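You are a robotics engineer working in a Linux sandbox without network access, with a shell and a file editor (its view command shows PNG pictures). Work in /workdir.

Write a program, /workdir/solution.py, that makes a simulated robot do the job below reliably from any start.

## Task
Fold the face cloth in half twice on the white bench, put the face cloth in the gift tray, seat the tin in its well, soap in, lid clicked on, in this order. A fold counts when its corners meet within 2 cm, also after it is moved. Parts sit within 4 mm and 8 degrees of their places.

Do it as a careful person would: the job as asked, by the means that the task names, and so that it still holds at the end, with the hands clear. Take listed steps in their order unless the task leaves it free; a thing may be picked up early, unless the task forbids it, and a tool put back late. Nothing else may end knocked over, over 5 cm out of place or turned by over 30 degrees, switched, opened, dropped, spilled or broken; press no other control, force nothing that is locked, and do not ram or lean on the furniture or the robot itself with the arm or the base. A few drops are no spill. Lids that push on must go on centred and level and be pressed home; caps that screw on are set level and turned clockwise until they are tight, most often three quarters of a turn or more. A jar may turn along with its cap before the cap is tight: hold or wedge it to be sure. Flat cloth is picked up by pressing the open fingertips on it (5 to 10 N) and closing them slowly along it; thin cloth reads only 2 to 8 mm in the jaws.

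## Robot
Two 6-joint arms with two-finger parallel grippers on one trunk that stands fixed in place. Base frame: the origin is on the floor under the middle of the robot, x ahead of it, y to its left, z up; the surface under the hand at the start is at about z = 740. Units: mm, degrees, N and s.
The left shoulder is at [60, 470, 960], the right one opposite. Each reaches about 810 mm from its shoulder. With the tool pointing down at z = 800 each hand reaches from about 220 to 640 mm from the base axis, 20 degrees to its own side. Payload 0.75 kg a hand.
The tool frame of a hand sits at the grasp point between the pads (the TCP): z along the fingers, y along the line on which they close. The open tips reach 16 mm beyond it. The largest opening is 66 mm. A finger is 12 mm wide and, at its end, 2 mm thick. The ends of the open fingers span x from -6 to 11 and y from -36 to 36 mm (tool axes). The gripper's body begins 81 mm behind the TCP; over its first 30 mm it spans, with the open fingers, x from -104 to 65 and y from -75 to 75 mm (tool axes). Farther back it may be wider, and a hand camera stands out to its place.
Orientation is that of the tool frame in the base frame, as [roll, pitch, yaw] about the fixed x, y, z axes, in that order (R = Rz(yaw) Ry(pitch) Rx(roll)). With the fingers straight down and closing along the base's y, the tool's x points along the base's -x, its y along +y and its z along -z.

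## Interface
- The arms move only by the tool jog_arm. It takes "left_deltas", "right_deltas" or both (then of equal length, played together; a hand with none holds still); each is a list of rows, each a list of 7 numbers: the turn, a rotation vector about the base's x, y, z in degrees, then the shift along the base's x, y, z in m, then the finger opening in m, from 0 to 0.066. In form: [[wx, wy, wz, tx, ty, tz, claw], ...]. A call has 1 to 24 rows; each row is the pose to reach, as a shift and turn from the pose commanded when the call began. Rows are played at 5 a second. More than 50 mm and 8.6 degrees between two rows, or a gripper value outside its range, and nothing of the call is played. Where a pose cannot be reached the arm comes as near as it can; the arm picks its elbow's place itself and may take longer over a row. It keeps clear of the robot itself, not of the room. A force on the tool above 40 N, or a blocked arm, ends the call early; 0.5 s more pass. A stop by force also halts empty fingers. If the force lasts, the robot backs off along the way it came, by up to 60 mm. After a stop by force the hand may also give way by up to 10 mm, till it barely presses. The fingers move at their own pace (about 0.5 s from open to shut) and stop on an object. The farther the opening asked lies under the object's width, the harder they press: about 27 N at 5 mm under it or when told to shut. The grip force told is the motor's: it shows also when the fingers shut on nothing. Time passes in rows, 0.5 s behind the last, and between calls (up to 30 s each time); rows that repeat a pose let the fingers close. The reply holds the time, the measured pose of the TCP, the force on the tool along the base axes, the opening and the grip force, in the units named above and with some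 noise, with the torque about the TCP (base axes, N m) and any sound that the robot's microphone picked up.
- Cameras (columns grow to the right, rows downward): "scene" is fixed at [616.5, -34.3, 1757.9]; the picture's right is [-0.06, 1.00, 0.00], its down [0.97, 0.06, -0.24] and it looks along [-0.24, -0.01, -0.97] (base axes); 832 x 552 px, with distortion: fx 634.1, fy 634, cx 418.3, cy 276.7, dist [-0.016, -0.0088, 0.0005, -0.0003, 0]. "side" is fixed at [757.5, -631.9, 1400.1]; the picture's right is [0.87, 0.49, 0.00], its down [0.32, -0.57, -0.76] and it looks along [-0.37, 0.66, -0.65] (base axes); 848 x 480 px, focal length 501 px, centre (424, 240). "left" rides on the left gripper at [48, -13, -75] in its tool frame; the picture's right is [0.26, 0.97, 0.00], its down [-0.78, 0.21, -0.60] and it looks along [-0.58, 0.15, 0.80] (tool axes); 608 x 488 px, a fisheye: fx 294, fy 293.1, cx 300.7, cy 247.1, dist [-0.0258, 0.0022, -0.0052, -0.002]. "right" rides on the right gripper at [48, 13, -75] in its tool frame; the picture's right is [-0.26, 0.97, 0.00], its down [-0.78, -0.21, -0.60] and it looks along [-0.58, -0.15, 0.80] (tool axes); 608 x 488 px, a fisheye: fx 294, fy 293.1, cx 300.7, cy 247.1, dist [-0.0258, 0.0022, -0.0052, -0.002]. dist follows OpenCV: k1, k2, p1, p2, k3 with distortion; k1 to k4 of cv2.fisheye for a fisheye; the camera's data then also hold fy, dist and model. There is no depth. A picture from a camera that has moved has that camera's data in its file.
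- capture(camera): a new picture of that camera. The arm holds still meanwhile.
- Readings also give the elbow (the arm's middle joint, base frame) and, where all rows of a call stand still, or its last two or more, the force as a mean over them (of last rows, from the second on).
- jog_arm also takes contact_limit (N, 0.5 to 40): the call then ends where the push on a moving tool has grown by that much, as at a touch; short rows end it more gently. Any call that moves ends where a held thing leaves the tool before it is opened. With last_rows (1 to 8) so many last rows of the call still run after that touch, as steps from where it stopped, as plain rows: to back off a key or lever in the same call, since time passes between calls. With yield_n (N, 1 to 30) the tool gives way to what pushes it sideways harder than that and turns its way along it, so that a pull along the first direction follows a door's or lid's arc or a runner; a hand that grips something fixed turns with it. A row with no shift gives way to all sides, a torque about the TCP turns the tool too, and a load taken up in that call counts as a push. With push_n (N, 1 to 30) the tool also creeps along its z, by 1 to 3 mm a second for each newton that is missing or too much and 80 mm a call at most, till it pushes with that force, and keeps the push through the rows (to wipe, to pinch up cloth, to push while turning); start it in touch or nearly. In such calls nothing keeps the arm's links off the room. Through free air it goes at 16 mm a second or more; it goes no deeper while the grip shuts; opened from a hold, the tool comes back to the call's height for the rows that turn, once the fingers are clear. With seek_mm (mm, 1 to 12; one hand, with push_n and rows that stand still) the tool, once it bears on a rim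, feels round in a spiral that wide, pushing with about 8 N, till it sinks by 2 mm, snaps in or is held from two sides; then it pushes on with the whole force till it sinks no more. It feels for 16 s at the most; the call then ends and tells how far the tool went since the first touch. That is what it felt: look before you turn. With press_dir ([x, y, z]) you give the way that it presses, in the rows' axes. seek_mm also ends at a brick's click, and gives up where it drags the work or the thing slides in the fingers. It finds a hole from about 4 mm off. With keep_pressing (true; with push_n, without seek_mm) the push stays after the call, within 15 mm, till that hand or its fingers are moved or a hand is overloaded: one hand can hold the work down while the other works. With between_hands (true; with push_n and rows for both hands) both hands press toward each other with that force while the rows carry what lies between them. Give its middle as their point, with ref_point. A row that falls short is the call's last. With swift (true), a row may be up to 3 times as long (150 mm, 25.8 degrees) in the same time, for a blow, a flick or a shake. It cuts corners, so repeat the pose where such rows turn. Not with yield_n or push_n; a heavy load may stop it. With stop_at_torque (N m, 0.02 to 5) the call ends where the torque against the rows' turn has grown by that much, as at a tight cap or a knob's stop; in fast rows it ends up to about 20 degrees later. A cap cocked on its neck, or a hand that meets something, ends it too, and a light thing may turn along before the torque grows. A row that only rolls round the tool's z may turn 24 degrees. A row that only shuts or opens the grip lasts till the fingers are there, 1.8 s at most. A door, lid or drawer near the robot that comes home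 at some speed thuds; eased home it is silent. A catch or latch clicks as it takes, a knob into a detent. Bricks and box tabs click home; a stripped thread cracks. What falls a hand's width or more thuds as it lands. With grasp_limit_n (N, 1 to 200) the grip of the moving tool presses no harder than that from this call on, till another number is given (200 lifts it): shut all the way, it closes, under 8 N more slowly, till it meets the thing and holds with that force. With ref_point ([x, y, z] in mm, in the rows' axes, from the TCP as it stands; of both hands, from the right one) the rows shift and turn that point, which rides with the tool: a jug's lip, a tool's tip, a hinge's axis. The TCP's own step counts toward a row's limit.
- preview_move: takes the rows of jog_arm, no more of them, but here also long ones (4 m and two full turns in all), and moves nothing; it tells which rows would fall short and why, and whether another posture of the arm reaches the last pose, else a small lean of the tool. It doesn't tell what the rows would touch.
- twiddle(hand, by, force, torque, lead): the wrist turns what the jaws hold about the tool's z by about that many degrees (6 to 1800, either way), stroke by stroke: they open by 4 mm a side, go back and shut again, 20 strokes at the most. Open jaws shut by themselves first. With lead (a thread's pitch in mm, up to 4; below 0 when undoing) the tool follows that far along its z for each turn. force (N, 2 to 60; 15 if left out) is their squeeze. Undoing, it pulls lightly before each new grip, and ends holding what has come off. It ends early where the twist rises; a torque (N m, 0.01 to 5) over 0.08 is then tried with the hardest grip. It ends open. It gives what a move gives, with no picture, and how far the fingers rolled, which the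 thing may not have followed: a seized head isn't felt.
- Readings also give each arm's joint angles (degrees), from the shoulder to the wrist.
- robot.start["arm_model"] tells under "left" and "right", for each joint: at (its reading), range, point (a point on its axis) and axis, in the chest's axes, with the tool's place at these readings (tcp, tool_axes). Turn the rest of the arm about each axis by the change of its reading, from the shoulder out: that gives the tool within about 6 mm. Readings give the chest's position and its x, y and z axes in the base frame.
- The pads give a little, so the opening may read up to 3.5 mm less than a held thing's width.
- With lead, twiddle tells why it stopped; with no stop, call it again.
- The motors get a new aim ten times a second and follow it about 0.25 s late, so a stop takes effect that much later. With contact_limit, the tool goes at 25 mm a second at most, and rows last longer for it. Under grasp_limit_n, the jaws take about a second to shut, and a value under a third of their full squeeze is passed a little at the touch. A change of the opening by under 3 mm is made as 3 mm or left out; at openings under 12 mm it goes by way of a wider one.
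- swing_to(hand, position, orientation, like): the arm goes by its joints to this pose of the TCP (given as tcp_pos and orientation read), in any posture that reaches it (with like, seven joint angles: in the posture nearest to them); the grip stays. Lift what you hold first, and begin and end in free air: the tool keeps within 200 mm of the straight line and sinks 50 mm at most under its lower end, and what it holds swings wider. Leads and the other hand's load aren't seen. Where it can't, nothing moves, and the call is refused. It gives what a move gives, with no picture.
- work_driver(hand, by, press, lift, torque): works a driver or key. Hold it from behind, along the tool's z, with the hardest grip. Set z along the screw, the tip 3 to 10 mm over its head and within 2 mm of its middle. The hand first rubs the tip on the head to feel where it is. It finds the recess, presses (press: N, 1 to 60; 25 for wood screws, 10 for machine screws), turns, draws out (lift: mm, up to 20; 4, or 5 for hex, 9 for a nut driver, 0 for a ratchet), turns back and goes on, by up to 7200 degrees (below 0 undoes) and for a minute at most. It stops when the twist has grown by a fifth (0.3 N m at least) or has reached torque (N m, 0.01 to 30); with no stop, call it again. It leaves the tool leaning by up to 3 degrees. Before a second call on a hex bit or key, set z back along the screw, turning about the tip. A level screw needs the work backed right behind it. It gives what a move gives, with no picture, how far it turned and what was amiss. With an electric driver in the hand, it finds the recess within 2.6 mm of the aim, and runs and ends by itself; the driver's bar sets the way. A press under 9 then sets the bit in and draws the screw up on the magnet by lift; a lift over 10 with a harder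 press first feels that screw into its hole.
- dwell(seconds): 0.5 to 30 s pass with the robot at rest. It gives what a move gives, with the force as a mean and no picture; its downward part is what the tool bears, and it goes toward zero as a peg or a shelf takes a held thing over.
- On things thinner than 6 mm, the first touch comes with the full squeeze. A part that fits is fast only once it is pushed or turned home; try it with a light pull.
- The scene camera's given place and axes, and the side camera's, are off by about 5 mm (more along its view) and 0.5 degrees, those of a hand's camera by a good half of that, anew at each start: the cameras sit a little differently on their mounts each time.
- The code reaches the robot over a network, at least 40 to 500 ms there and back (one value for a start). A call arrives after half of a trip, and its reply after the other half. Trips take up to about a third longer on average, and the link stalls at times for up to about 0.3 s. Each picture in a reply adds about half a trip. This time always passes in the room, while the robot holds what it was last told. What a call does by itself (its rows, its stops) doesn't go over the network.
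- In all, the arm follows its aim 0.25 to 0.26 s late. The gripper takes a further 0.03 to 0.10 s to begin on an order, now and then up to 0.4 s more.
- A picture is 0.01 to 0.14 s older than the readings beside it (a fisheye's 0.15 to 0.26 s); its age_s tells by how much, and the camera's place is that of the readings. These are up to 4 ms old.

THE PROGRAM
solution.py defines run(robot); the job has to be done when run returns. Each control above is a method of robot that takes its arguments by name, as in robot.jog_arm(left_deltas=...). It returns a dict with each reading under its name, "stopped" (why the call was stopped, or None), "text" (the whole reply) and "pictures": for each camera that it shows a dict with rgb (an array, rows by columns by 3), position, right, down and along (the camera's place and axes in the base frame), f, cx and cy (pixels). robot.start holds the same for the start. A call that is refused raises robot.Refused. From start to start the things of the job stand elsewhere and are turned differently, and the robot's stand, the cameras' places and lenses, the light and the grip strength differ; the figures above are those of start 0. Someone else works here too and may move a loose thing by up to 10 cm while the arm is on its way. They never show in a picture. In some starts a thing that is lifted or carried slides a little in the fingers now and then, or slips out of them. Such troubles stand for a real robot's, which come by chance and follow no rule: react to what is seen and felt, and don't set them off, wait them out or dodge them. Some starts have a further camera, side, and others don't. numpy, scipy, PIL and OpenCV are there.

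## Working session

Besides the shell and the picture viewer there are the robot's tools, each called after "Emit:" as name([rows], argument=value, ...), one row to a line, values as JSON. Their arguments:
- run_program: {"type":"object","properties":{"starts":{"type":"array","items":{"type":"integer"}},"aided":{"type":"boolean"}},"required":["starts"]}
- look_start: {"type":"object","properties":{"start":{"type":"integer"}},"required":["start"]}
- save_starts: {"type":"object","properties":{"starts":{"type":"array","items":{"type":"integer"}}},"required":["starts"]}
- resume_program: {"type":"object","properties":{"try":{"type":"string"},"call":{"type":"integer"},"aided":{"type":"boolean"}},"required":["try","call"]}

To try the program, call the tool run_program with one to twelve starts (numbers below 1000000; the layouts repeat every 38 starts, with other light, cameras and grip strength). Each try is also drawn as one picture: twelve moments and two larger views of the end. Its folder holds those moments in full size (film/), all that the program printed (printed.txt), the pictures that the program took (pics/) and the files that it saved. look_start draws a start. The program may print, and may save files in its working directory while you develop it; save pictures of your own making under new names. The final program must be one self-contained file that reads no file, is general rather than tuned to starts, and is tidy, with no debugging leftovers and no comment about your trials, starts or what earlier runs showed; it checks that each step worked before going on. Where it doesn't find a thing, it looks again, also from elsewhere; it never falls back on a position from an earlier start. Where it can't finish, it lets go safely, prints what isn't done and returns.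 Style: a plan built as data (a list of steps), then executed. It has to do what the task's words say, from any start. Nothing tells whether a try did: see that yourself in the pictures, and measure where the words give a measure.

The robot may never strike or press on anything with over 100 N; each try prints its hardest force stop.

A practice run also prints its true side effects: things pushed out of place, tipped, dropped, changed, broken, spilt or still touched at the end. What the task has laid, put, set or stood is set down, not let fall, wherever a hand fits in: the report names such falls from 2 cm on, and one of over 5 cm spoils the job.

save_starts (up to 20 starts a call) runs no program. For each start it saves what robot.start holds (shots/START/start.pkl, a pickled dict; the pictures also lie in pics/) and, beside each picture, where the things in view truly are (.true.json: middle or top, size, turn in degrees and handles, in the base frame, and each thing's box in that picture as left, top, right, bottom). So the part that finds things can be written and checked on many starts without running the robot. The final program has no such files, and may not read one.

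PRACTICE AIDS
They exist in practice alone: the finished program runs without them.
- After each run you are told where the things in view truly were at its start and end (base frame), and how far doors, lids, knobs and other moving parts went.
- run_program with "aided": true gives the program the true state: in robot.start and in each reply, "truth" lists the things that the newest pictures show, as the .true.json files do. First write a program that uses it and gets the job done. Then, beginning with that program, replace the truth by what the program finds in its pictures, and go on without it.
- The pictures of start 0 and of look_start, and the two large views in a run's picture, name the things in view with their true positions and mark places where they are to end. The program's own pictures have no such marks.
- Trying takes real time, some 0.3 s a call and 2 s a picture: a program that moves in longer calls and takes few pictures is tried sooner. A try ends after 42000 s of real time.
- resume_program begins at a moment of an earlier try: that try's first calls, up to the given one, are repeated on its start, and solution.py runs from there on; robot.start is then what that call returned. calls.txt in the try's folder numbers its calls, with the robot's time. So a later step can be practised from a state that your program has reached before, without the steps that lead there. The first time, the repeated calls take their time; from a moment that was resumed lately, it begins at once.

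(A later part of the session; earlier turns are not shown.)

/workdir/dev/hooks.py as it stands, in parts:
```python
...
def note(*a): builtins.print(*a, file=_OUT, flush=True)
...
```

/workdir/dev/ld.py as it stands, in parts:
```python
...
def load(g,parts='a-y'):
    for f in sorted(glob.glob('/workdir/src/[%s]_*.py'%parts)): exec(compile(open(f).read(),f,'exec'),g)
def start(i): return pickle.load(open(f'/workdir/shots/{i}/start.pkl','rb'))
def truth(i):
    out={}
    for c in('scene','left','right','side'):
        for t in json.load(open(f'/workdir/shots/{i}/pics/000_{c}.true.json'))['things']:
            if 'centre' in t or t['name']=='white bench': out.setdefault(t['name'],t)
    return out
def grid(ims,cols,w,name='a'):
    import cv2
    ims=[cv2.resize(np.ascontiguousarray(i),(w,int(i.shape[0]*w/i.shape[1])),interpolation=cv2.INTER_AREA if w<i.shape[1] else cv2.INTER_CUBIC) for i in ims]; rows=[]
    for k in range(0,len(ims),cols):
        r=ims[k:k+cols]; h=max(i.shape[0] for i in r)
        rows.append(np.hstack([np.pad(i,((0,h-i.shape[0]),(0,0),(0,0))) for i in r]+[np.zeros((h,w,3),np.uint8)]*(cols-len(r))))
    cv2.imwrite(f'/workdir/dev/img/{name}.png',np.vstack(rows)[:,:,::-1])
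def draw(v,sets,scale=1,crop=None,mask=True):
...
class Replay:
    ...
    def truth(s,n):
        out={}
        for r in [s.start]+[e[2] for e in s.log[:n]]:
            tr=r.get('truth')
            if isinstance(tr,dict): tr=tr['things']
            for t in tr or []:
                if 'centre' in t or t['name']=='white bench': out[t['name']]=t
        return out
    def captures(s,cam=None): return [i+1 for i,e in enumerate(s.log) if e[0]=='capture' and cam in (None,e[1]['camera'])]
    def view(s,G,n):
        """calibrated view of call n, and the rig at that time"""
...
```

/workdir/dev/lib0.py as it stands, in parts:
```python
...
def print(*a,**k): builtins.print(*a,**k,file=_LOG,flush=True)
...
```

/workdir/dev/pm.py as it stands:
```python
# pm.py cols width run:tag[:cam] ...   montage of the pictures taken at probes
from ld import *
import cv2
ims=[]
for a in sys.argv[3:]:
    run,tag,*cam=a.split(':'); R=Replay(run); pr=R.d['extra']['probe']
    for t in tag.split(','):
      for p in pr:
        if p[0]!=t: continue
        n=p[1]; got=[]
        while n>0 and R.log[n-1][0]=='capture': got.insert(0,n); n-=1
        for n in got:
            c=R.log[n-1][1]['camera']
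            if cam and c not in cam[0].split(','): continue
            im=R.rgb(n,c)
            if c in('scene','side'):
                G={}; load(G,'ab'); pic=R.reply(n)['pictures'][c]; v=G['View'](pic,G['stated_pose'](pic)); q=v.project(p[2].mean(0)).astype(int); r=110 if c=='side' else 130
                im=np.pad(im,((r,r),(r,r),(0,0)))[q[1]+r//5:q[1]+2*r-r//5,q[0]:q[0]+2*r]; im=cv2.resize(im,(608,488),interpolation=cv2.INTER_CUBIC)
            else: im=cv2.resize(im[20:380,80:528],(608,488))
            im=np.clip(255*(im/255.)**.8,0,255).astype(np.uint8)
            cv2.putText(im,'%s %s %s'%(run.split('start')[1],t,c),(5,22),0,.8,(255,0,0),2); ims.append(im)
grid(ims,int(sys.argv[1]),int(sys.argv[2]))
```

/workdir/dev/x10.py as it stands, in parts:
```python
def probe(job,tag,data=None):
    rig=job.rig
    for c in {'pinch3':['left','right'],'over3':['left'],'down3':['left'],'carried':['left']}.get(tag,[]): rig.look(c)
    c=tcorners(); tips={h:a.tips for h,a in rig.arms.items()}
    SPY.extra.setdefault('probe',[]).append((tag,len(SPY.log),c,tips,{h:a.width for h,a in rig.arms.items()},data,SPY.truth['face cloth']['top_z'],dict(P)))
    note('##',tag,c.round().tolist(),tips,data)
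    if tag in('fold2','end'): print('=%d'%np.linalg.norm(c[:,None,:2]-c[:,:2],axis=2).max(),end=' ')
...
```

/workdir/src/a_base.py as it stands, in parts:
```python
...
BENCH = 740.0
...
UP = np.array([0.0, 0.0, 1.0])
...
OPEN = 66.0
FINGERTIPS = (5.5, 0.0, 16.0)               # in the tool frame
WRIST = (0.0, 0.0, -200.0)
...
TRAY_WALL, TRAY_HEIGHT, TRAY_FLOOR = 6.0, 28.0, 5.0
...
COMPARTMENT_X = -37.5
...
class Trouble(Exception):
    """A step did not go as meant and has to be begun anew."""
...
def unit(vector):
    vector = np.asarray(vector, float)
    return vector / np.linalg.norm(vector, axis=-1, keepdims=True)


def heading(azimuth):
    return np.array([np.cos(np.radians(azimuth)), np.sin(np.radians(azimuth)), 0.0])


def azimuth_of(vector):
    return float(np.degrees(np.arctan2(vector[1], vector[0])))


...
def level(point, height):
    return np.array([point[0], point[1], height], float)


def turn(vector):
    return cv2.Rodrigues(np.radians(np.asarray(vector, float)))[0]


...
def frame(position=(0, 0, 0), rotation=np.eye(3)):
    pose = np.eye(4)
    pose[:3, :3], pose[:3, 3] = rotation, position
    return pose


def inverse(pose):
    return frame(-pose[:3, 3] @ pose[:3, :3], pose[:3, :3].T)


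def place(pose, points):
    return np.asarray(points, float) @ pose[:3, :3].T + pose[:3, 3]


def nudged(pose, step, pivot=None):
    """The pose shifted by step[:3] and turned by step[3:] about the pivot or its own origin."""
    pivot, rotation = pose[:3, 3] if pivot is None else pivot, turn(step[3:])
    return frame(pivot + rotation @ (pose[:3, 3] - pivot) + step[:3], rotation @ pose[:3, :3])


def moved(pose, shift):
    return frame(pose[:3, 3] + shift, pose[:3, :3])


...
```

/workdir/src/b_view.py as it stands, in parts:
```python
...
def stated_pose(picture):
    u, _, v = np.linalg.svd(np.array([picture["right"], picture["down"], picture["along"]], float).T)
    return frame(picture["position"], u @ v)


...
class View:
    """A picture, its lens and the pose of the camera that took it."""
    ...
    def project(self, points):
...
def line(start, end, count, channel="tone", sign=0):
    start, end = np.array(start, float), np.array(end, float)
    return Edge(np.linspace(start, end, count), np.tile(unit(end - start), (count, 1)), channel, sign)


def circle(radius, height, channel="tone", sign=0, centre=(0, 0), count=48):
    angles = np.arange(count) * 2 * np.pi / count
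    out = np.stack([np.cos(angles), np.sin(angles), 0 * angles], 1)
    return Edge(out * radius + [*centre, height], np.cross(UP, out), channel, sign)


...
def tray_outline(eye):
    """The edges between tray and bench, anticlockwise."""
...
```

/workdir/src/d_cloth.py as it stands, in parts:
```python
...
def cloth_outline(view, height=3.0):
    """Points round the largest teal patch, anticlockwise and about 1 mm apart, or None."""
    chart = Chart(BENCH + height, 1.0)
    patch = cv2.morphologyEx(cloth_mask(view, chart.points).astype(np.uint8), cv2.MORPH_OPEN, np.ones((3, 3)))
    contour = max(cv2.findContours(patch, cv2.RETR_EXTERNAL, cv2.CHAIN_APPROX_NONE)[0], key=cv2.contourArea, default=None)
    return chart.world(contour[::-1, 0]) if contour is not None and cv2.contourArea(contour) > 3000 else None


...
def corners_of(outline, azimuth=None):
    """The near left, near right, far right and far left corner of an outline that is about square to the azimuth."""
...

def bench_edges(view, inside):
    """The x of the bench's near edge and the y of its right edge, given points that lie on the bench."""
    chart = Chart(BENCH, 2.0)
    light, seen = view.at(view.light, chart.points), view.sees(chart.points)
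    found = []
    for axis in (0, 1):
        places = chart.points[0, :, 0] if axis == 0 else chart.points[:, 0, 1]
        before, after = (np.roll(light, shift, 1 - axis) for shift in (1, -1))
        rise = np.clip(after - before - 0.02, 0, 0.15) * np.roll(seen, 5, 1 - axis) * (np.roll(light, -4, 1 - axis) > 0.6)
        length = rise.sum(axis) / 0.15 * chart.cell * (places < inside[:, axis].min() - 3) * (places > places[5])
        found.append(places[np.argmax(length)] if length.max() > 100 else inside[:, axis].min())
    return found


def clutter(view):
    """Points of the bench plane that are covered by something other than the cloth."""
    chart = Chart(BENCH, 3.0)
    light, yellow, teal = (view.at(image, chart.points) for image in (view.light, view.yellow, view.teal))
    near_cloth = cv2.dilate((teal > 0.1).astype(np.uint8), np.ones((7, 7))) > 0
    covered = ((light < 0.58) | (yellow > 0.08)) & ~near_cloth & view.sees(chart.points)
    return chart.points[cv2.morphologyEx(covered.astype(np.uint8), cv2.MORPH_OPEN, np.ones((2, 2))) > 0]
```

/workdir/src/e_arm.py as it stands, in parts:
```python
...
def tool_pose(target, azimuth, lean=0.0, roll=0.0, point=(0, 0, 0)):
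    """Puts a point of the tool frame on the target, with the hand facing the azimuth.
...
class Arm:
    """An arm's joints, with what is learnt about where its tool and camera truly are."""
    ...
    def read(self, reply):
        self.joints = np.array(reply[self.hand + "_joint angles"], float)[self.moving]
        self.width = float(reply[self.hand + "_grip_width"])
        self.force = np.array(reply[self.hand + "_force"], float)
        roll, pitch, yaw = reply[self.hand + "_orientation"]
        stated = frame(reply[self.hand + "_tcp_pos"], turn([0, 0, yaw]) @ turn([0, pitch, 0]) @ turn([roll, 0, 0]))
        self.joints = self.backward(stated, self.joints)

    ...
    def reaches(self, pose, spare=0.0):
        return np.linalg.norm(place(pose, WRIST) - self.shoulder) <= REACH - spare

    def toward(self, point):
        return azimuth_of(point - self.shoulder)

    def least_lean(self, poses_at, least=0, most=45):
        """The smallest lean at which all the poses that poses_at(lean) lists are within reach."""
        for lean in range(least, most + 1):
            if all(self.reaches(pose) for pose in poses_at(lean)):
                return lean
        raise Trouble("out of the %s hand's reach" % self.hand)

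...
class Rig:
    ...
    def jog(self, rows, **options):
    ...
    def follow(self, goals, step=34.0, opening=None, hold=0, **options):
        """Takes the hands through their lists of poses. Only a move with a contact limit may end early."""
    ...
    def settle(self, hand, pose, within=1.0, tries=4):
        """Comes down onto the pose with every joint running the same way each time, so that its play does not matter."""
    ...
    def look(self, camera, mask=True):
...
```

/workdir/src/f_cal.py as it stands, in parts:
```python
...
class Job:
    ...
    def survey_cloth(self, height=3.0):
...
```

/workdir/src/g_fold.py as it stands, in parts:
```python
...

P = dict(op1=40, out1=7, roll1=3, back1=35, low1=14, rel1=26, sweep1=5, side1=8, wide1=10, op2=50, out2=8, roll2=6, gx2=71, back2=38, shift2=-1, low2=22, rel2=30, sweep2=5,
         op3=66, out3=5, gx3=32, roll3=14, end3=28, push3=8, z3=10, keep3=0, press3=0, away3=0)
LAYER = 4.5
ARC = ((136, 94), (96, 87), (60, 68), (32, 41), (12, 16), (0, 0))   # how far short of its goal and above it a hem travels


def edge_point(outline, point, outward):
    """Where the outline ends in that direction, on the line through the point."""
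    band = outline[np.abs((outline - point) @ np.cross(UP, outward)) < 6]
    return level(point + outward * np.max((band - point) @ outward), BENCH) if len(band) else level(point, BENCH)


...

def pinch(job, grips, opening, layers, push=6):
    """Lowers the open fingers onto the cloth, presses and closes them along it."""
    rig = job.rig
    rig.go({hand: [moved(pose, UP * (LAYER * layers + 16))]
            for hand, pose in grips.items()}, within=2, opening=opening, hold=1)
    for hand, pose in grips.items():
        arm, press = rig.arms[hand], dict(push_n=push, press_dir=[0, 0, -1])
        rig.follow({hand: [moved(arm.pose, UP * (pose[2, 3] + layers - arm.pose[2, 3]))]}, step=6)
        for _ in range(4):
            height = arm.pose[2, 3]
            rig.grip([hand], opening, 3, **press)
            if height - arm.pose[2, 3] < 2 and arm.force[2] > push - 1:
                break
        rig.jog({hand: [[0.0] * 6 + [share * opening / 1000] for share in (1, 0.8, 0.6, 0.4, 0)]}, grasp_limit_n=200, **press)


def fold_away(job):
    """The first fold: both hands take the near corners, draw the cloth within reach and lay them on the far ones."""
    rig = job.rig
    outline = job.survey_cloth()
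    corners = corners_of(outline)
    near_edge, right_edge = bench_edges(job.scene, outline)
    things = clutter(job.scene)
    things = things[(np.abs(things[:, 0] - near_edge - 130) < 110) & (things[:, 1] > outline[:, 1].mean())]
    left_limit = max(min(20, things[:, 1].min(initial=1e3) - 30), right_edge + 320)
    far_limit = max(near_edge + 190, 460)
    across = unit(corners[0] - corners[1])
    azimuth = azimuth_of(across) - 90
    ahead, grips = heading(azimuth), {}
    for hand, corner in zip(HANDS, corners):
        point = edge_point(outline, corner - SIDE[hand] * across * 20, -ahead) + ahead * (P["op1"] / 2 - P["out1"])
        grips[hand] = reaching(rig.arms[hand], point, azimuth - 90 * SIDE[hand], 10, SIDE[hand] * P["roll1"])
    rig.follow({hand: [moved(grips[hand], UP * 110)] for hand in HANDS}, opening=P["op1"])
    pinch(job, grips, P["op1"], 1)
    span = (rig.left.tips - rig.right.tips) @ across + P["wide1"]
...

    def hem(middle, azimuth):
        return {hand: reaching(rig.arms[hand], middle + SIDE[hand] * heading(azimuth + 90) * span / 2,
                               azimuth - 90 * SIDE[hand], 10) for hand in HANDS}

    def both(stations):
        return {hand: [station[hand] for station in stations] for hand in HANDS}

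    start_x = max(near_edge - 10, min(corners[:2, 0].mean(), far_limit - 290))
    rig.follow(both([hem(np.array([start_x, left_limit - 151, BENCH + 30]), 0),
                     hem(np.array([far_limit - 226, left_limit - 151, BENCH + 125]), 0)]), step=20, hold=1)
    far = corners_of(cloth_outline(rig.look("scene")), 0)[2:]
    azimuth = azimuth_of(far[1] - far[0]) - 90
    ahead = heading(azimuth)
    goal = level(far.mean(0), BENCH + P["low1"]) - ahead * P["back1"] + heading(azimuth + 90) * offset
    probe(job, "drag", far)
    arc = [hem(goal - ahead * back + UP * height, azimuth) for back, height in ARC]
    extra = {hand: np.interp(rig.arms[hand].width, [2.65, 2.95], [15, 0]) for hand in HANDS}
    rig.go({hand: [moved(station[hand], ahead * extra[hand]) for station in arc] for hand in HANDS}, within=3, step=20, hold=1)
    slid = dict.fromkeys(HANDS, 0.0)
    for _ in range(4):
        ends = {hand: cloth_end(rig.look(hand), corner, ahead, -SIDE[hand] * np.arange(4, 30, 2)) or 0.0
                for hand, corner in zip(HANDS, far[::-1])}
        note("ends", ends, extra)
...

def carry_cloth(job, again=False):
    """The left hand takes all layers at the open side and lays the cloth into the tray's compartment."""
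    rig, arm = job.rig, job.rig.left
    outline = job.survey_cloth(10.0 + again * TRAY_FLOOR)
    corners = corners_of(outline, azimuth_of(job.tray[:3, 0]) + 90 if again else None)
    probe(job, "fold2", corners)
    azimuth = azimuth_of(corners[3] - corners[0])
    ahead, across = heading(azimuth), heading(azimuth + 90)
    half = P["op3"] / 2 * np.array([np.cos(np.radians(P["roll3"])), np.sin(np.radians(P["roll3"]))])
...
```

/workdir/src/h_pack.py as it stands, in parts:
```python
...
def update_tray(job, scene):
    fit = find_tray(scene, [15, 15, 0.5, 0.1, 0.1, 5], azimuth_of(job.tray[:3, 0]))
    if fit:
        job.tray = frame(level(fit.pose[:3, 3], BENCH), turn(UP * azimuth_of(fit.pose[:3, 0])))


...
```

```bash
cd /workdir; cat > dev/t50.py <<'EOF'
from ld import *
load(globals())
I=lambda a:' '.join('%3d'%round(x) for x in np.ravel(a))
rows=[]; hand=sys.argv[2] if len(sys.argv)>2 else 'right'
for run in sorted(glob.glob('runs/%s_*'%sys.argv[1])):
  R=Replay(run[5:]); pr=R.d['extra'].get('probe',[])
  idx=[i for i,p in enumerate(pr) if p[0]=='fold2']
  for cyc,i in enumerate(idx):
    g={p[0]:p for p in pr[i:i+6]}
    if 'carried' not in g: continue
    rot=turn(UP*g['touch3'][5]); a=g['fold2'][2]@rot
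    if np.ptp(a[:,:2],axis=0).max()>45: continue
    def rel(t): b=g[t][2]@rot; return (b-b[2])-(a-a[2])
    d=rel('carried'); tp=g['touch3'][3][hand]@rot; tq=g['pinch3'][3][hand]@rot
    sp=lambda t:np.linalg.norm(g[t][2][:,None,:2]-g[t][2][:,:2],axis=2).max()
    rows.append((g['fold2'][7]['variant'],cyc,'%2s'%run.split('start')[1],I((a[3]-tp)[:2]),I((a.mean(0)-tp)[:2]),I([tp[2]-740,tq[2]-740]),I((tq-tp)[:2]),'%4.1f %4.1f'%tuple(g[t][4][hand] for t in('pinch3','down3')),I(d[3,:2]),I(d[0,:2]),I(d[1,:2]),I(g['carried'][2][[3,0,1,2],2]-740),I([sp('fold2'),sp('carried')])))
print('v cyc st|c3-tip|mean-tip|z touch,pinch|drift|w|d c3|d c0|d c1 (rel c2; along diag, left)|z 3012|spread')
for r in sorted(rows): print(*r,sep='|')
EOF
python3 dev/t50.py 025; python3 dev/pm.py 5 320 025_start0:pinch3,over3,down3,carried
```

```text
v cyc st|c3-tip|mean-tip|z touch,pinch|drift|w|d c3|d c0|d c1 (rel c2; along diag, left)|z 3012|spread
0|0| 0| 23   1| 23  -1|  1   0|  0   0|45.5  7.8|  0  -5|  1 -14|  1  -4|  3  20  22  30| 12  11
0|0| 5| 19  -1| 22   0|  3   1|  0  15| 9.0  8.5| -9  -1| -3  -6| -5  -1|  3  17  20  33| 12  13
0|0|31| 23  -6| 25  -1| -2  -2| -2 -10| 8.6  8.3| -9   0| -4  -2| -6  -2|  3   7  10  23| 13  13
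0|1|12| 23   1| 27   0|  1   1| -1  -4|39.1  9.1| -1   4|  1   4|  1   4|  7  23  27  32| 13  17
0|1|15| 17   0| 27   0|  4   5|  3   4| 8.4  8.3| -4   0|  0  -1| -1  -1|  3  20  27  29| 16  19
0|1|33| 18  -4| 26  -1|  0   0| -1  -1| 9.2  9.0| -6  -8| -4  -4| -5  -2|  3  11  19  31| 19  22
0|2| 5| 10   8| 23  -1|  2   1|  0  12|10.8 10.5| -3   2| -2  -1| -1   1|  3  18  25  34| 22  25
1|0| 2| 29  -4| 32  -1|  3   3| -3   1|10.1  9.9| -7  -4| -4   1| -4   6|  3   7   9  18| 11  21
1|0|13| 26  -5| 32  -1|  4   4| -3   7|12.2 11.4| -9 -15| -1 -17|-10  10|  3  18   6  17| 17  38
1|0|33| 29  -3| 31  -2|  4   4| -3   6|11.3 11.1|-11   3| -4   7| -4   8|  3   7  11  18| 13  19
1|1| 0| 36   1| 36  -1|  0   0| -1  -6|34.3  9.9| -2   5|  2   7| -4   7|  3  14  14  25| 11  13
1|1|26| 27  -6| 34   0|  6   5| -2   9|12.7 12.4| -2 -11|  0  -6| -2  -7| 10  14  10  26| 15  24
1|2|12| 32   2| 37   0|  1   1| -2  -7|13.3 12.5| -1  15|  1   9|  2   6|  3  18  24  22| 17  28
1|2|13| 27  -8| 35   0|  0   0| -1 -15|11.2 10.5| -3  -2| -4   1|  1   1|  9  30   3  29| 25  28
1|2|17| 27  10| 36  -2|  2   3| -2   0|13.2 12.6| -5  -7| -4  -2| -2  -1|  5  14  20  18| 28  24
2|0| 9| 39  -4| 42   0|  8   8|  0   1|13.8 13.4|-112 -33|  1  -4|  0  -1|  2   9  13  21| 14 128
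2|0|15| 32   0| 38  -1| 12  12| -1   0|14.8 13.2| -6   1| -3   4| -1   1|  3  13  19  22| 12  16
2|0|21| 35  -4| 40  -1|  6   6| -1   5|13.4 13.0|-116 -43| -3   2| -3  -3|  3   9  18  27| 16 135
2|1| 2| 34 -10| 40  -1|  6   5| -2   3|14.5 14.3| -4   3| -1   2|  1   5|  3   8  11  20| 21  25
2|1| 5| 35   0| 43   0|  4   1| -4  -1|15.2 14.5| -6  11|  0  -1|  1   2|  7  16  20  32| 13  22
2|1|17| 31   7| 38   2|  8   6| -3  -6|14.4 14.1| -3  13|  2   9|  2   8| 12  20  27  20| 15  28
2|2| 0| 42   2| 43  -1|  6   5| -2  -7|15.1 14.6| -7 -16| -3 -10| -1  -3| 10  29  35  46| 13  17
2|2|15| 30   0| 42  -1|  4   4| -3   1|11.1 10.6| -5 -10| -3   3| -3   4|  7  26  33  40| 19  28
2|2|31| 30  -7| 41  -1|  3   2| -1   8|15.5 15.1| -6   0| -2   6| -3  10| 14  21  17  33| 20  28
3|0|12| 25  -2| 25   0|  5   4| -8   6| 8.7  8.7| -7   7| -3   3| -5   1|  3  18  26  34| 14  13
3|0|17| 22  -3| 24  -1|  2   2| -5   1| 8.1  7.8| -8  11| -3   1| -4   3|  3  11  17  25|  9  15
3|0|26| 23  -2| 24   0|  4   2| -9   5| 8.9  8.4|-12 -12| -7 -10| -5  -6|  3   4   6  18| 12  15
3|1|13| 15 -14| 23   0|  0   0| -9  -2| 9.4  9.2| -5   2| -4   1| -8 -24| 10  26   3  29| 38  25
3|1|31| 20  -4| 27   0| -3  -3| -6   0| 8.6  8.6| -9  -8| -4 -10| -3  -5|  3   7   8  22| 13  20
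3|2| 2| 12  -8| 21   0|  2   2| -9   3| 8.8  8.6| -8   0| -5  -1| -6  -4|  4  11  12  28| 25  23
3|2|26| 18 -13| 26  -1| -1   0| -6   0| 8.9  8.9| -3   0| -2   1| -1   1| 18  22  18  31| 24  25
3|2|33| 16  -9| 26  -1|  0   0| -6   0| 9.0  8.8| -4   5| -2   3|  0   0|  3   9  15  27| 22  21
```

View /workdir/dev/img/a.png

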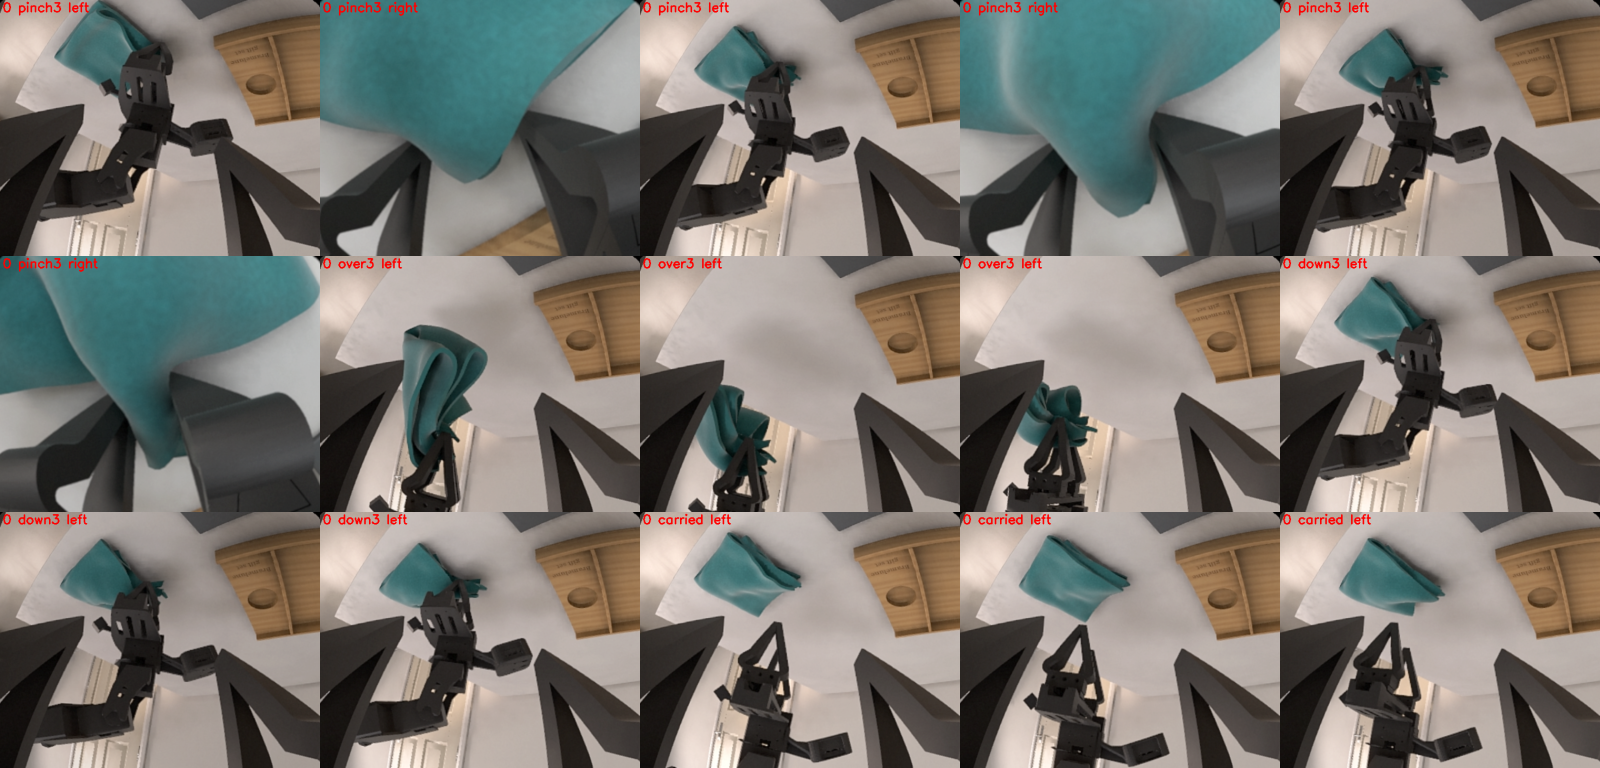

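```bash
cd /workdir
cat > dev/t51.py <<'EOF'
from ld import *
load(globals())
for n in range(38):
    S=start(n); T=truth(n); pic=S['pictures']['scene']; v=View(pic,stated_pose(pic))
    C=np.array(T['face cloth']['own_corners'],float); e,r=bench_edges(v,C)
    t=T['gift tray']; tr=frame(level(t['centre'],740),turn(UP*t['yaw']))
    pts=[place(tr,np.vstack([x.points for x in tray_outline(UP)]))]
    for k in('soap tin','soap tin lid','round soap'):
        if k in T: pts.append(circle(28,0).points+T[k]['centre'])
    if 'tin board' in T:
        b=T['tin board']; pts.append(place(frame(b['centre'],turn(UP*b['yaw'])),[(x,y,0) for x in(-135,135) for y in np.arange(-45,46,10)]))
    pts=np.vstack(pts); out=[]
    for m in(165,190):
        far=e+m; ll=pts[pts[:,0]<far+30,1].min()-25
        out.append('%4d %4d r%3d'%(far,ll,np.hypot(far-19-60,470-ll+19)))
    print(n,int(e),int(r),*out,sep='|',end='   ' if n%2==0 else '\n')
a=Arm('left',start(0)); print(a.points.round(),a.limits,T['tin board'])
EOF
python3 dev/t51.py
```

```text
0|270|-430| 435   42 r570| 460   40 r588   1|228|-504| 393  -20 r598| 418  -20 r611
2|276|-334| 441  131 r509| 466  129 r528   3|276|-432| 441   44 r573| 466   37 r594
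4|278|-340| 443  135 r507| 468  135 r525   5|326|-344| 491  115 r556| 516  110 r578
6|282|-440| 447   29 r588| 472   28 r605   7|288|-436| 453    2 r614| 478    2 r629
8|288|-450| 453    7 r609| 478    4 r627   9|230|-334| 395  132 r476| 420  132 r493
10|284|-444| 449   26 r592| 474   26 r608   11|278|-430| 443   24 r590| 468   24 r605
12|268|-388| 433   95 r529| 458   92 r548   13|222|-336| 387  143 r463| 412  141 r481
14|326|-238| 491  145 r536| 516  105 r581   15|274|-454| 439   69 r552| 464   26 r601
16|278|-440| 443   37 r579| 468   31 r600   17|232|-490| 397  -15 r595| 422  -20 r613
18|340|-338| 505  127 r558| 530  104 r592   19|278|-450| 443   20 r593| 468   20 r609
20|274|-432| 439   53 r564| 464   53 r581   21|276|-286| 441  188 r470| 466  182 r493
22|286|-390| 451   73 r558| 476   73 r575   23|282|-442| 447   37 r582| 472   37 r598
24|280|-396| 445   61 r563| 470   61 r579   25|276|-438| 441   28 r586| 466   27 r602
26|274|-342| 439  113 r520| 464  113 r537   27|274|-446| 439   42 r573| 464   42 r589
28|288|-400| 453   79 r554| 478   76 r573   29|280|-446| 445   12 r601| 470   12 r616
30|238|-286| 403  181 r446| 428  181 r465   31|232|-388| 397   71 r524| 422   70 r541
32|288|-338| 453   99 r540| 478   99 r557   33|268|-342| 433  128 r505| 458  111 r534
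34|270|-444| 435   32 r579| 460   32 r594   35|330|-378| 495   54 r601| 520   54 r619
36|286|-446| 451   34 r587| 476   34 r603   37|292|-502| 457  -37 r647| 482  -37 r662
[[  60.  470.  912.]
 [  60.  470.  960.]
 [ 100.  438. 1262.]
 [ 257.  314. 1253.]
 [ 335.  252. 1249.]
 [ 333.  254. 1144.]] [[-175.  175.]
 [-104.   70.]
 [   2.  178.]
 [-175.  175.]
 [-105.  126.]
 [-175.  175.]] {'name': 'tin board', 'centre': [366.0, 155.0, 743.0], 'size': [270.0, 85.0, 6.0], 'yaw': -90.0, 'tilt': 0, 'foot_top_z': [740.0, 746.0], 'box': [460, 226, 595, 269]}
```

View /workdir/start0/pics/000_side.png

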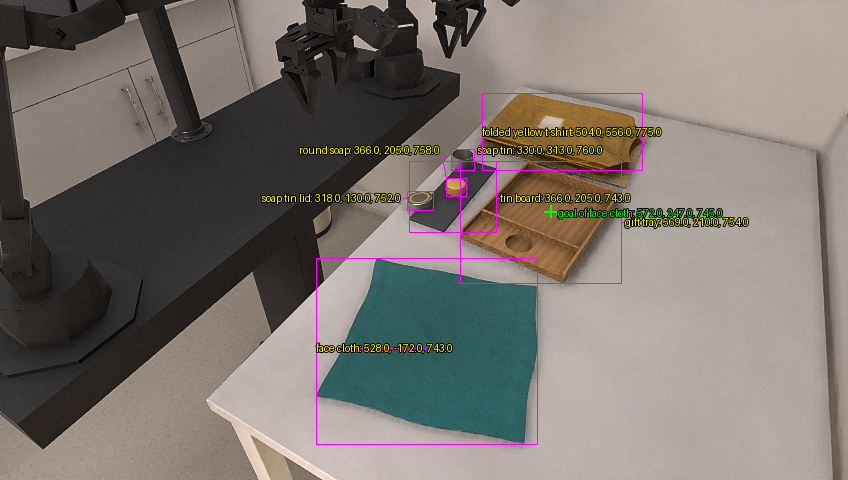

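```bash
cd /workdir; cat > dev/t52.py <<'EOF'
from ld import *
from scipy.optimize import least_squares
load(globals())
S=start(0); V={c:View(S['pictures'][c],stated_pose(S['pictures'][c])) for c in('scene','side')}
for z in(820,840,860,880):
    out=[]
    for px in((42,425),(460,72)):
        out.append(least_squares(lambda p:V['side'].project([p[0],p[1],z])-px,[200,0]).x.round())
    col=V['scene'].light[:,300]; r=60+np.argmax(col[60:]>.3)
    print(z,out,least_squares(lambda p:V['scene'].project([p[0],p[1],z])-(300,r),[200,0]).x.round())
for run in sorted(glob.glob('runs/025_*')):
    R=Replay(run[5:]); g={}
    for p in R.d['extra']['probe']: g.setdefault(p[0],p)
    c=g['drag'][2]; print(run[14:],c[3,:2].round(),round(azimuth_of(c[3]-c[2])-90),g['drag'][3]['left'].round(),g['fold2'][2].mean(0)[:2].round(),end=' | ')
print()
for n in range(38):
    S=start(n); T=truth(n); pic=S['pictures']['scene']; v=View(pic,stated_pose(pic)); arm=Arm('left',S)
    C=np.array(T['face cloth']['own_corners'],float); e,r=bench_edges(v,C)
    t=T['gift tray']; tr=frame(level(t['centre'],740),turn(UP*t['yaw']))
    pts=[place(tr,np.vstack([x.points for x in tray_outline(UP)]))]
    for k in('soap tin','soap tin lid','round soap'):
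        if k in T: pts.append(circle(28,0).points+T[k]['centre'])
    if 'tin board' in T:
        b=T['tin board']; pts.append(place(frame(b['centre'],turn(UP*b['yaw'])),[(x,y,0) for x in(-135,135) for y in np.arange(-45,46,10)]))
    pts=np.vstack(pts); out=[]
    for phi in(0,12,20,28):
        for ll in range(110,-100,-5):
            c=np.array([e+20+152*np.cos(np.radians(phi)),ll,740]); q=(pts-c)@turn(UP*phi)
            if not np.any((q[:,0]<35)&(q[:,1]<25)): break
        g=c-heading(45+phi)*27
        try: l=arm.least_lean(lambda l:[tool_pose(g,phi-135,l,-3,FINGERTIPS),tool_pose(g,phi-135,l,3,FINGERTIPS)][:1] if 0 else [min((tool_pose(g,phi-135,l,s,FINGERTIPS) for s in(-3,3)),key=lambda p:np.linalg.norm(place(p,WRIST)-arm.shoulder))])
        except Trouble: l=99
        out.append('%3d %2d'%(ll,l))
    print('%2d'%n,*out,sep='|',end='   ' if n%3<2 else '\n')
EOF
python3 dev/t52.py
```

```text
820 [array([ 186., -584.]), array([147., 662.])] [  29. -267.]
840 [array([ 205., -586.]), array([168., 617.])] [  41. -262.]
860 [array([ 225., -588.]), array([189., 573.])] [  54. -257.]
880 [array([ 245., -589.]), array([210., 528.])] [  66. -252.]
0 [434.  17.] 3 [234.  -1. 871.] [437.  -1.] | 12 [442.  18.] 1 [238.  -0. 868.] [443.   5.] | 13 [438.  19.] 3 [229.  -3. 861.] [443.   6.] | 15 [440.  19.] 2 [234.   0. 868.] [448.  -2.] | 17 [439. -29.] 2 [226. -51. 866.] [444. -44.] | 2 [447.  13.] 1 [240.   0. 866.] [451.   3.] | 21 [460.  26.] 1 [254.   9. 861.] [466.  16.] | 26 [455.  15.] 0 [250.   2. 865.] [456.   2.] | 31 [438.  16.] 1 [234.  -2. 866.] [437.   4.] | 33 [448.  16.] 1 [240.   2. 865.] [458.  -0.] | 5 [501.  14.] 1 [293.  -1. 869.] [502.   3.] | 9 [437.  24.] 2 [232.   1. 863.] [447.   9.] | 
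 0| 40  0| 35  0| 30  0| 40  0    1|-20 12|-10  4|  0  0|  0  0    2|110  0|110  0|110  0|110  0
 3| 40  0| 35  0| 35  0| 35  0    4|110  0|110  0|110  0|110  0    5|110  0|105  0|110  0|110  0
 6| 25  6| 20 10| 20  8| 20  6    7|  0 99| 15 20| 15 13| 15 10    8|  0 99|  0 99|  0 21| 20  8
 9|110  0|110  0|110  0|110  0   10| 25 99| 15 16| 20  9| 25  5   11| 20 10| 15 11| 20  6| 25  3
12| 90  0| 85  0| 90  0| 95  0   13|110  0|110  0|110  0|110  0   14|105  0|110  0|110  0|110  0
15| 30  0| 45  0| 60  0| 70  0   16| 30  0| 30  1| 30  2| 25  3   17|-20 16|-25 14|-30 13| -5  2
18|105  0|100  0|110  0|110  0   19| 20 10| 25  4| 20  6| 20  5   20| 50  0| 60  0| 65  0| 65  0
21|110  0|110  0|110  0|110  0   22| 70  0| 70  0| 65  0| 65  0   23| 35  0| 30  3| 25  5| 20  6
24| 60  0| 55  0| 50  0| 45  0   25| 25  0| 20  7| 15  8| 20  4   26|110  0|105  0|110  0|110  0
27| 40  0| 35  0| 30  0| 25  2   28| 75  0| 70  0| 70  0| 70  0   29| 10 99| 25  5| 30  2| 25  3
30|110  0|110  0|110  0|110  0   31| 70  0| 65  0| 60  0| 65  0   32| 95  0|110  0|110  0|110  0
33|110  0|105  0|110  0|110  0   34| 30  0| 30  0| 30  0| 30  0   35| 50 99| 65 13| 65  8| 60  7
36| 30  3| 35  2| 30  5| 35  2   37|-40 99|-30 99|-35 99|-35 32   
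```

```bash
cd /workdir; cp src/g_fold.py dev/g_fold_025.py; cp src/h_pack.py dev/h_pack_021.py
python3 - <<'EOF'
import re
p='/workdir/src/g_fold.py'; s=open(p).read()
s=s[:s.index('def carry_cloth')]
s=s.replace('''rel2=30, sweep2=5,
         op3=66, out3=5, gx3=32, roll3=14, end3=28, push3=8, z3=10, keep3=0, press3=0, away3=0)''','''rel2=30, sweep2=5,
         phi=18, d3=28, z3=-2, skew3=0, lean3=0, rel3=1)''')
old=s[s.index('    near_edge, right_edge = bench_edges(job.scene, outline)\n'):s.index('    across = unit(corners[0] - corners[1])')]
s=s.replace(old,'    site = folding_site(job.scene, outline)\n')
old=s[s.index('    start_x = max('):s.index('    azimuth = azimuth_of(far[1] - far[0]) - 90')]
s=s.replace(old,'''    drawn = place(site, (-204, -CLOTH / 2, 125))
    rig.follow(both([hem(level(drawn + [35, 0, 0], BENCH + 30), P["phi"] / 2), hem(drawn, P["phi"])]), step=20, hold=1)
    far = corners_of(cloth_outline(rig.look("scene")), P["phi"])[2:]
''')
s=s.replace('probe(job, "drag", far)','probe(job, "drag", (far, site))')
s=s.replace('LAYER = 4.5\n','CLOTH, LAYER = 302.0, 4.5\n')
s=s.replace('def pinch(job','''def tilted_into_reach(arm, pose):
    """The pose tilted about its fingertips toward the shoulder, as far as the arm's length demands."""
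    tips = place(pose, FINGERTIPS)
    axis = heading(arm.toward(tips) - 90)

    def tilted(angle):
        return nudged(pose, np.r_[0, 0, 0, axis * angle], tips)
    return tilted(arm.least_lean(lambda angle: [tilted(angle)]))


def folding_site(scene, outline):
    """The frame of the cloth's far left corner for folding: close to the left shoulder and clear of the other things."""
    near_edge, right_edge = bench_edges(scene, outline)
    things = clutter(scene)
    things = things[(things[:, 0] > near_edge + 20) & (things[:, 1] > outline[:, 1].mean())]
    for y in np.arange(max(70, right_edge + 355), right_edge + 335, -4):
        site = frame((max(near_edge + 162, 420), y, BENCH), turn(UP * P["phi"]))
        if np.sum(np.all(place(inverse(site), things)[:, :2] < (45, 16), 1)) < 4:
            break
    return site


def pinch(job''')
s+='''def straddle(arm, corner, inward):
    """The pose whose open fingertips stand on the bench on either side of a corner, facing about that way."""
    choices = [(skew, lean, roll) for skew in (0, 5, 10, 15, 20) for lean in range(0, 33, 2) for roll in (0, -1.5, -3)
               if skew >= P["skew3"] and lean >= P["lean3"]]
    for skew, lean, roll in sorted(choices, key=lambda each: 2 * each[0] + each[1] - 3 * each[2]):
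        point = level(corner + heading(inward - skew) * (P["d3"] + 0.15 * lean), corner[2])
        pose = tool_pose(point, inward + skew, lean, -roll, FINGERTIPS)
        if arm.reaches(pose, -8):
            note("straddle", skew, lean, roll)
            P["chosen"] = (skew, lean, roll)
            return pose
    raise Trouble("the cloth's open corner is out of reach")


def carry_cloth(job, again=False):
    """The left hand squeezes all four layers at the open corner and lays the cloth into the tray's compartment."""
    rig, arm = job.rig, job.rig.left
    floor = BENCH + again * TRAY_FLOOR
    outline = job.survey_cloth(10.0 + again * TRAY_FLOOR)
    update_tray(job, job.scene)
    corners = corners_of(outline, azimuth_of(job.tray[:3, 0]) + 180 if again else P["phi"])
    probe(job, "fold2", corners)
    inward = azimuth_of(corners[1] - corners[3])
    corner = level(outer_corner(outline, inward + 180), floor)
    grip = straddle(arm, corner, inward)
    rig.follow({"left": [tilted_into_reach(arm, moved(grip, UP * 110)), moved(grip, UP * 55)]}, step=40, opening=OPEN)
    for _ in range(3):
        rig.settle("left", moved(grip, UP * 34), within=1.5, tries=3)
        outline = cloth_outline(rig.look("left"), floor - BENCH + 12)
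        if outline is None:
            raise Trouble("the cloth has moved")
        corner, before = level(outer_corner(outline, inward + 180), floor), corner
        probe(job, "hover3", (corner, before))
        if np.linalg.norm(corner - before) > 25:
            raise Trouble("the cloth has moved")
        grip = straddle(arm, corner, inward)
        if np.linalg.norm(corner - before) < 4:
            break
    rig.follow({"left": [moved(grip, UP * P["z3"])]}, step=5, hold=2)
    probe(job, "touch3", inward + 180)
    rig.jog({"left": [[0.0] * 6 + [opening / 1000] for opening in (60, 54, 48, 42, 36, 30, 24, 12, 0)]}, grasp_limit_n=200)
    probe(job, "pinch3")
    rig.follow({"left": [tilted_into_reach(arm, moved(grip, heading(inward) * back + UP * height))
                         for back, height in ((10, 50), (35, 130), (45, 245))]}, step=15)
    yaw = azimuth_of(job.tray[:3, 0]) + 45
    goal = frame(place(job.tray, (COMPARTMENT_X, 0, TRAY_FLOOR)) - heading(yaw) * 103, turn(UP * (yaw - inward))) @ frame(-corner) @ grip
    path = [tilted_into_reach(arm, moved(goal, heading(yaw) * back + UP * height)) for back, height in LAYING]
    rig.follow({"left": path[:1]}, step=22, hold=2)
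    probe(job, "over3")
    rig.follow({"left": path[1:] + [moved(goal, UP * P["rel3"])]}, step=15, hold=2)
    probe(job, "down3", yaw + 180)
    rig.jog({"left": [[0.0] * 6 + [opening / 1000] for opening in (15, 24, 32, 41, 49, 58, OPEN, OPEN)]})
    rig.follow({"left": [moved(arm.pose, UP * 30), tilted_into_reach(arm, moved(arm.pose, UP * 100))]}, step=15)
    probe(job, "carried", yaw + 180)
'''
s=s.replace('\n\n\ndef edge_point','\nLAYING = ((105, 240), (105, 195), (98, 140), (65, 92), (28, 50), (8, 20))   # the same for the folded cloth\'s corner\n\n\ndef edge_point')
open(p,'w').write(s)
p='/workdir/src/d_cloth.py'; s=open(p).read()
s=s.replace('def bench_edges','''def outer_corner(outline, outward):
    """The right-angled corner that just encloses all layers where the outline points that way."""
    axes = turn(UP * (outward - 45))
    tip = outline[np.argmax(outline @ heading(outward))]
    return axes @ (outline[np.linalg.norm(outline - tip, axis=1) < 30] @ axes).max(0)


def bench_edges''')
open(p,'w').write(s)
EOF
cat > dev/t53.py <<'EOF'
from ld import *
load(globals()); note=lambda *a:None
for n in range(38):
    S=start(n); T=truth(n); pic=S['pictures']['scene']; v=View(pic,stated_pose(pic)); arm=Arm('left',S)
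    o=cloth_outline(v); out=[]
    for phi in(0,18):
        P['phi']=phi; s=folding_site(v,o); c=place(s,(2,-10,0))
        try: g=straddle(arm,c,phi-135); ch=P['chosen']
        except Trouble: ch=(99,99,9)
        out.append('%3d %4d %2d %2d %d'%(*s[:2,3],ch[0],ch[1],-ch[2]))
    print('%2d'%n,*out,sep='|',end='   ' if n%3<2 else '\n')
EOF
python3 dev/t53.py
python3 - <<'EOF'
import sys; sys.path.insert(0,'/workdir/dev')
from ld import *
import os; os.chdir('/workdir'); load(globals())
A=[];B=[]
for run in sorted(glob.glob('runs/025_*')):
    R=Replay(run[5:]); g={}
    for p in R.d['extra']['probe']: g.setdefault(p[0],p)
    A.append([g[t][2][3,:2]-g['drag'][2][3,:2] for t in('down1','fold1','lift2','down2','fold2')]); B.append((g['fold2'][2]-g['fold2'][2][3])[:3,:2])
print('\nc3 drift',np.mean(A,0).ravel(),'\nrel c3',np.mean(B,0).ravel(),np.std(B,0).ravel())
EOF
```

```text
 0|432   66  0  0 0|432   54  0  0 0    1|420   -6  0 18 3|420  -14  0 26 0    2|438   70  0  0 0|438   70  0  0 0
 3|438  -94 99 99 -9|438  -94 99 99 -9    4|440   70  0  0 0|440   70  0  0 0    5|488   70  0  0 1|488   70  0  8 1
 6|444 -102 99 99 -9|444 -102 99 99 -9    7|450   34  0  0 1|450   26  0 18 0    8|450 -114 99 99 -9|450 -114 99 99 -9
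 9|420    2  0  4 3|420    2  0 16 0   10|446   42  0  0 0|446   30  0 12 0   11|440  -94 99 99 -9|440  -94 99 99 -9
12|430   70  0  0 0|430   70  0  0 0   13|420    2  0  4 3|420    2  0 16 0   14|488  125  0  0 0|488  117  0  0 0
15|436   30  0  0 0|436   26  0 10 0   16|440   54  0  0 0|440   42  0  4 0   17|420 -154 99 99 -9|420 -154 99 99 -9
18|502   70  5  0 3|502   70  0 14 3   19|440 -114 99 99 -9|440 -114 99 99 -9   20|436  -94 99 99 -9|436  -94 99 99 -9
21|438   70  0  0 0|438   70  0  0 0   22|448   70  0  0 0|448   70  0  0 0   23|444   46  0  0 0|444   34  0 10 0
24|442   62  0  0 0|442   54  0  0 0   25|438 -102 99 99 -9|438 -102 99 99 -9   26|436   -6 10 12 3|436   -6  0 20 3
27|436 -110 99 99 -9|436  -98 99 99 -9   28|450  -62 99 99 -9|450  -62 20 32 3   29|442   18  0  4 3|442   34  0  8 0
30|420   62  0  0 0|420   70  0  0 0   31|420   70  0  0 0|420   -6  0 20 0   32|450   70  0  0 0|450   70  0  0 0
33|430   -6  5 16 3|430   14  0 14 0   34|432 -106 99 99 -9|432 -106 99 99 -9   35|492   70  0  0 1|492   70  0  6 3
36|448  -98 99 99 -9|448  -58 20 32 0   37|454 -166 99 99 -9|454 -166 99 99 -9   
c3 drift [  2.5   -0.17   2.42   0.58   4.33 -16.25   4.   -16.33   4.08 -17.33] 
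rel c3 [ 0.33  4.75 -0.33  9.92  1.75 -1.33] [1.84 1.74 3.04 3.93 2.86 4.03]
```

```bash
cd /workdir; sed -i 's/side1=8/side1=9/; s/back2=38, shift2=-1/back2=40, shift2=-4/' src/g_fold.py
cat > dev/t53.py <<'EOF'
from ld import *
load(globals()); note=lambda *a:None
seen=set(); ims=[]
for run in sorted(glob.glob('runs/02[0-9]_*')+glob.glob('runs/01[289]_*'))[::-1]:
    n=int(run.split('start')[1])
    if n in seen: continue
    seen.add(n); R=Replay(run[5:]); v,rig=R.view(globals(),R.captures('scene')[1]); arm=rig.left
    o=cloth_outline(v); out=[]
    for phi in(0,18):
        P['phi']=phi; s=folding_site(v,o); c=place(s,(2,-10,0))
        try: g=straddle(arm,c,phi-135); ch=P['chosen']
        except Trouble: ch=(99,99,9)
        out.append('%3d %4d %2d %2d %d'%(*s[:2,3],ch[0],ch[1],-ch[2]))
    print('%2d'%n,*out,sep='|',end='   ' if len(seen)%3 else '\n')
    if n in(37,17,8,15,5,20): ims.append(draw(v,[(place(s,np.vstack([line(a,b,40).points for a,b in(((0,0,0),(-152,0,0)),((0,0,0),(0,-302,0)),((-152,0,0),(-152,-302,0)),((0,-302,0),(-152,-302,0)))])),(255,0,0)),(clutter(v)[::5],(0,0,255))],1,(level(s[:3,3],740),200),False))
grid(ims,3,420)
EOF
python3 dev/t53.py
```

```text
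 9|420   70  0  0 0|420   70  0  0 0    5|492   70  0  0 1|492   70  0  6 3   33|440   70  0  0 0|440   70  0  0 0
31|420   70  0  0 0|420   70  0  0 0   26|448   70  0  0 0|448   70  0  0 0   21|452   70  0  0 0|452   70  0  0 0
 2|438   70  0  0 0|438   70  0  0 0   17|420  -18  5 20 3|420  -26  0 30 1   15|438   30  0  2 0|438   22  0 14 0
13|420   70  0  0 0|420   70  0  0 0   12|438   70  0  0 0|438   70  0  0 0    0|436   54  0  0 0|436   46  0  0 0
 8|442   18  0  4 3|442   10  0 22 0   37|438  -14 10 20 3|438  -26  5 30 1   20|450   70  0  0 0|450   70  0  0 0
14|492  122  0  0 0|492  122  0  0 0   Traceback (most recent call last):
  File "/workdir/dev/t53.py", line 7, in <module>
    seen.add(n); R=Replay(run[5:]); v,rig=R.view(globals(),R.captures('scene')[1]); arm=rig.left
                                                           ~~~~~~~~~~~~~~~~~~~^^^
IndexError: list index out of range
```

```bash
cd /workdir; sed -i "s/seen.add(n); R=Replay(run\[5:\]); /R=Replay(run[5:])\n    if len(R.captures('scene'))<2: continue\n    seen.add(n); /" dev/t53.py; python3 dev/t53.py | tail -2
```

```text
 8|442   18  0  4 3|442   10  0 22 0   37|438  -14 10 20 3|438  -26  5 30 1   20|450   70  0  0 0|450   70  0  0 0
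14|492  122  0  0 0|492  122  0  0 0   
```

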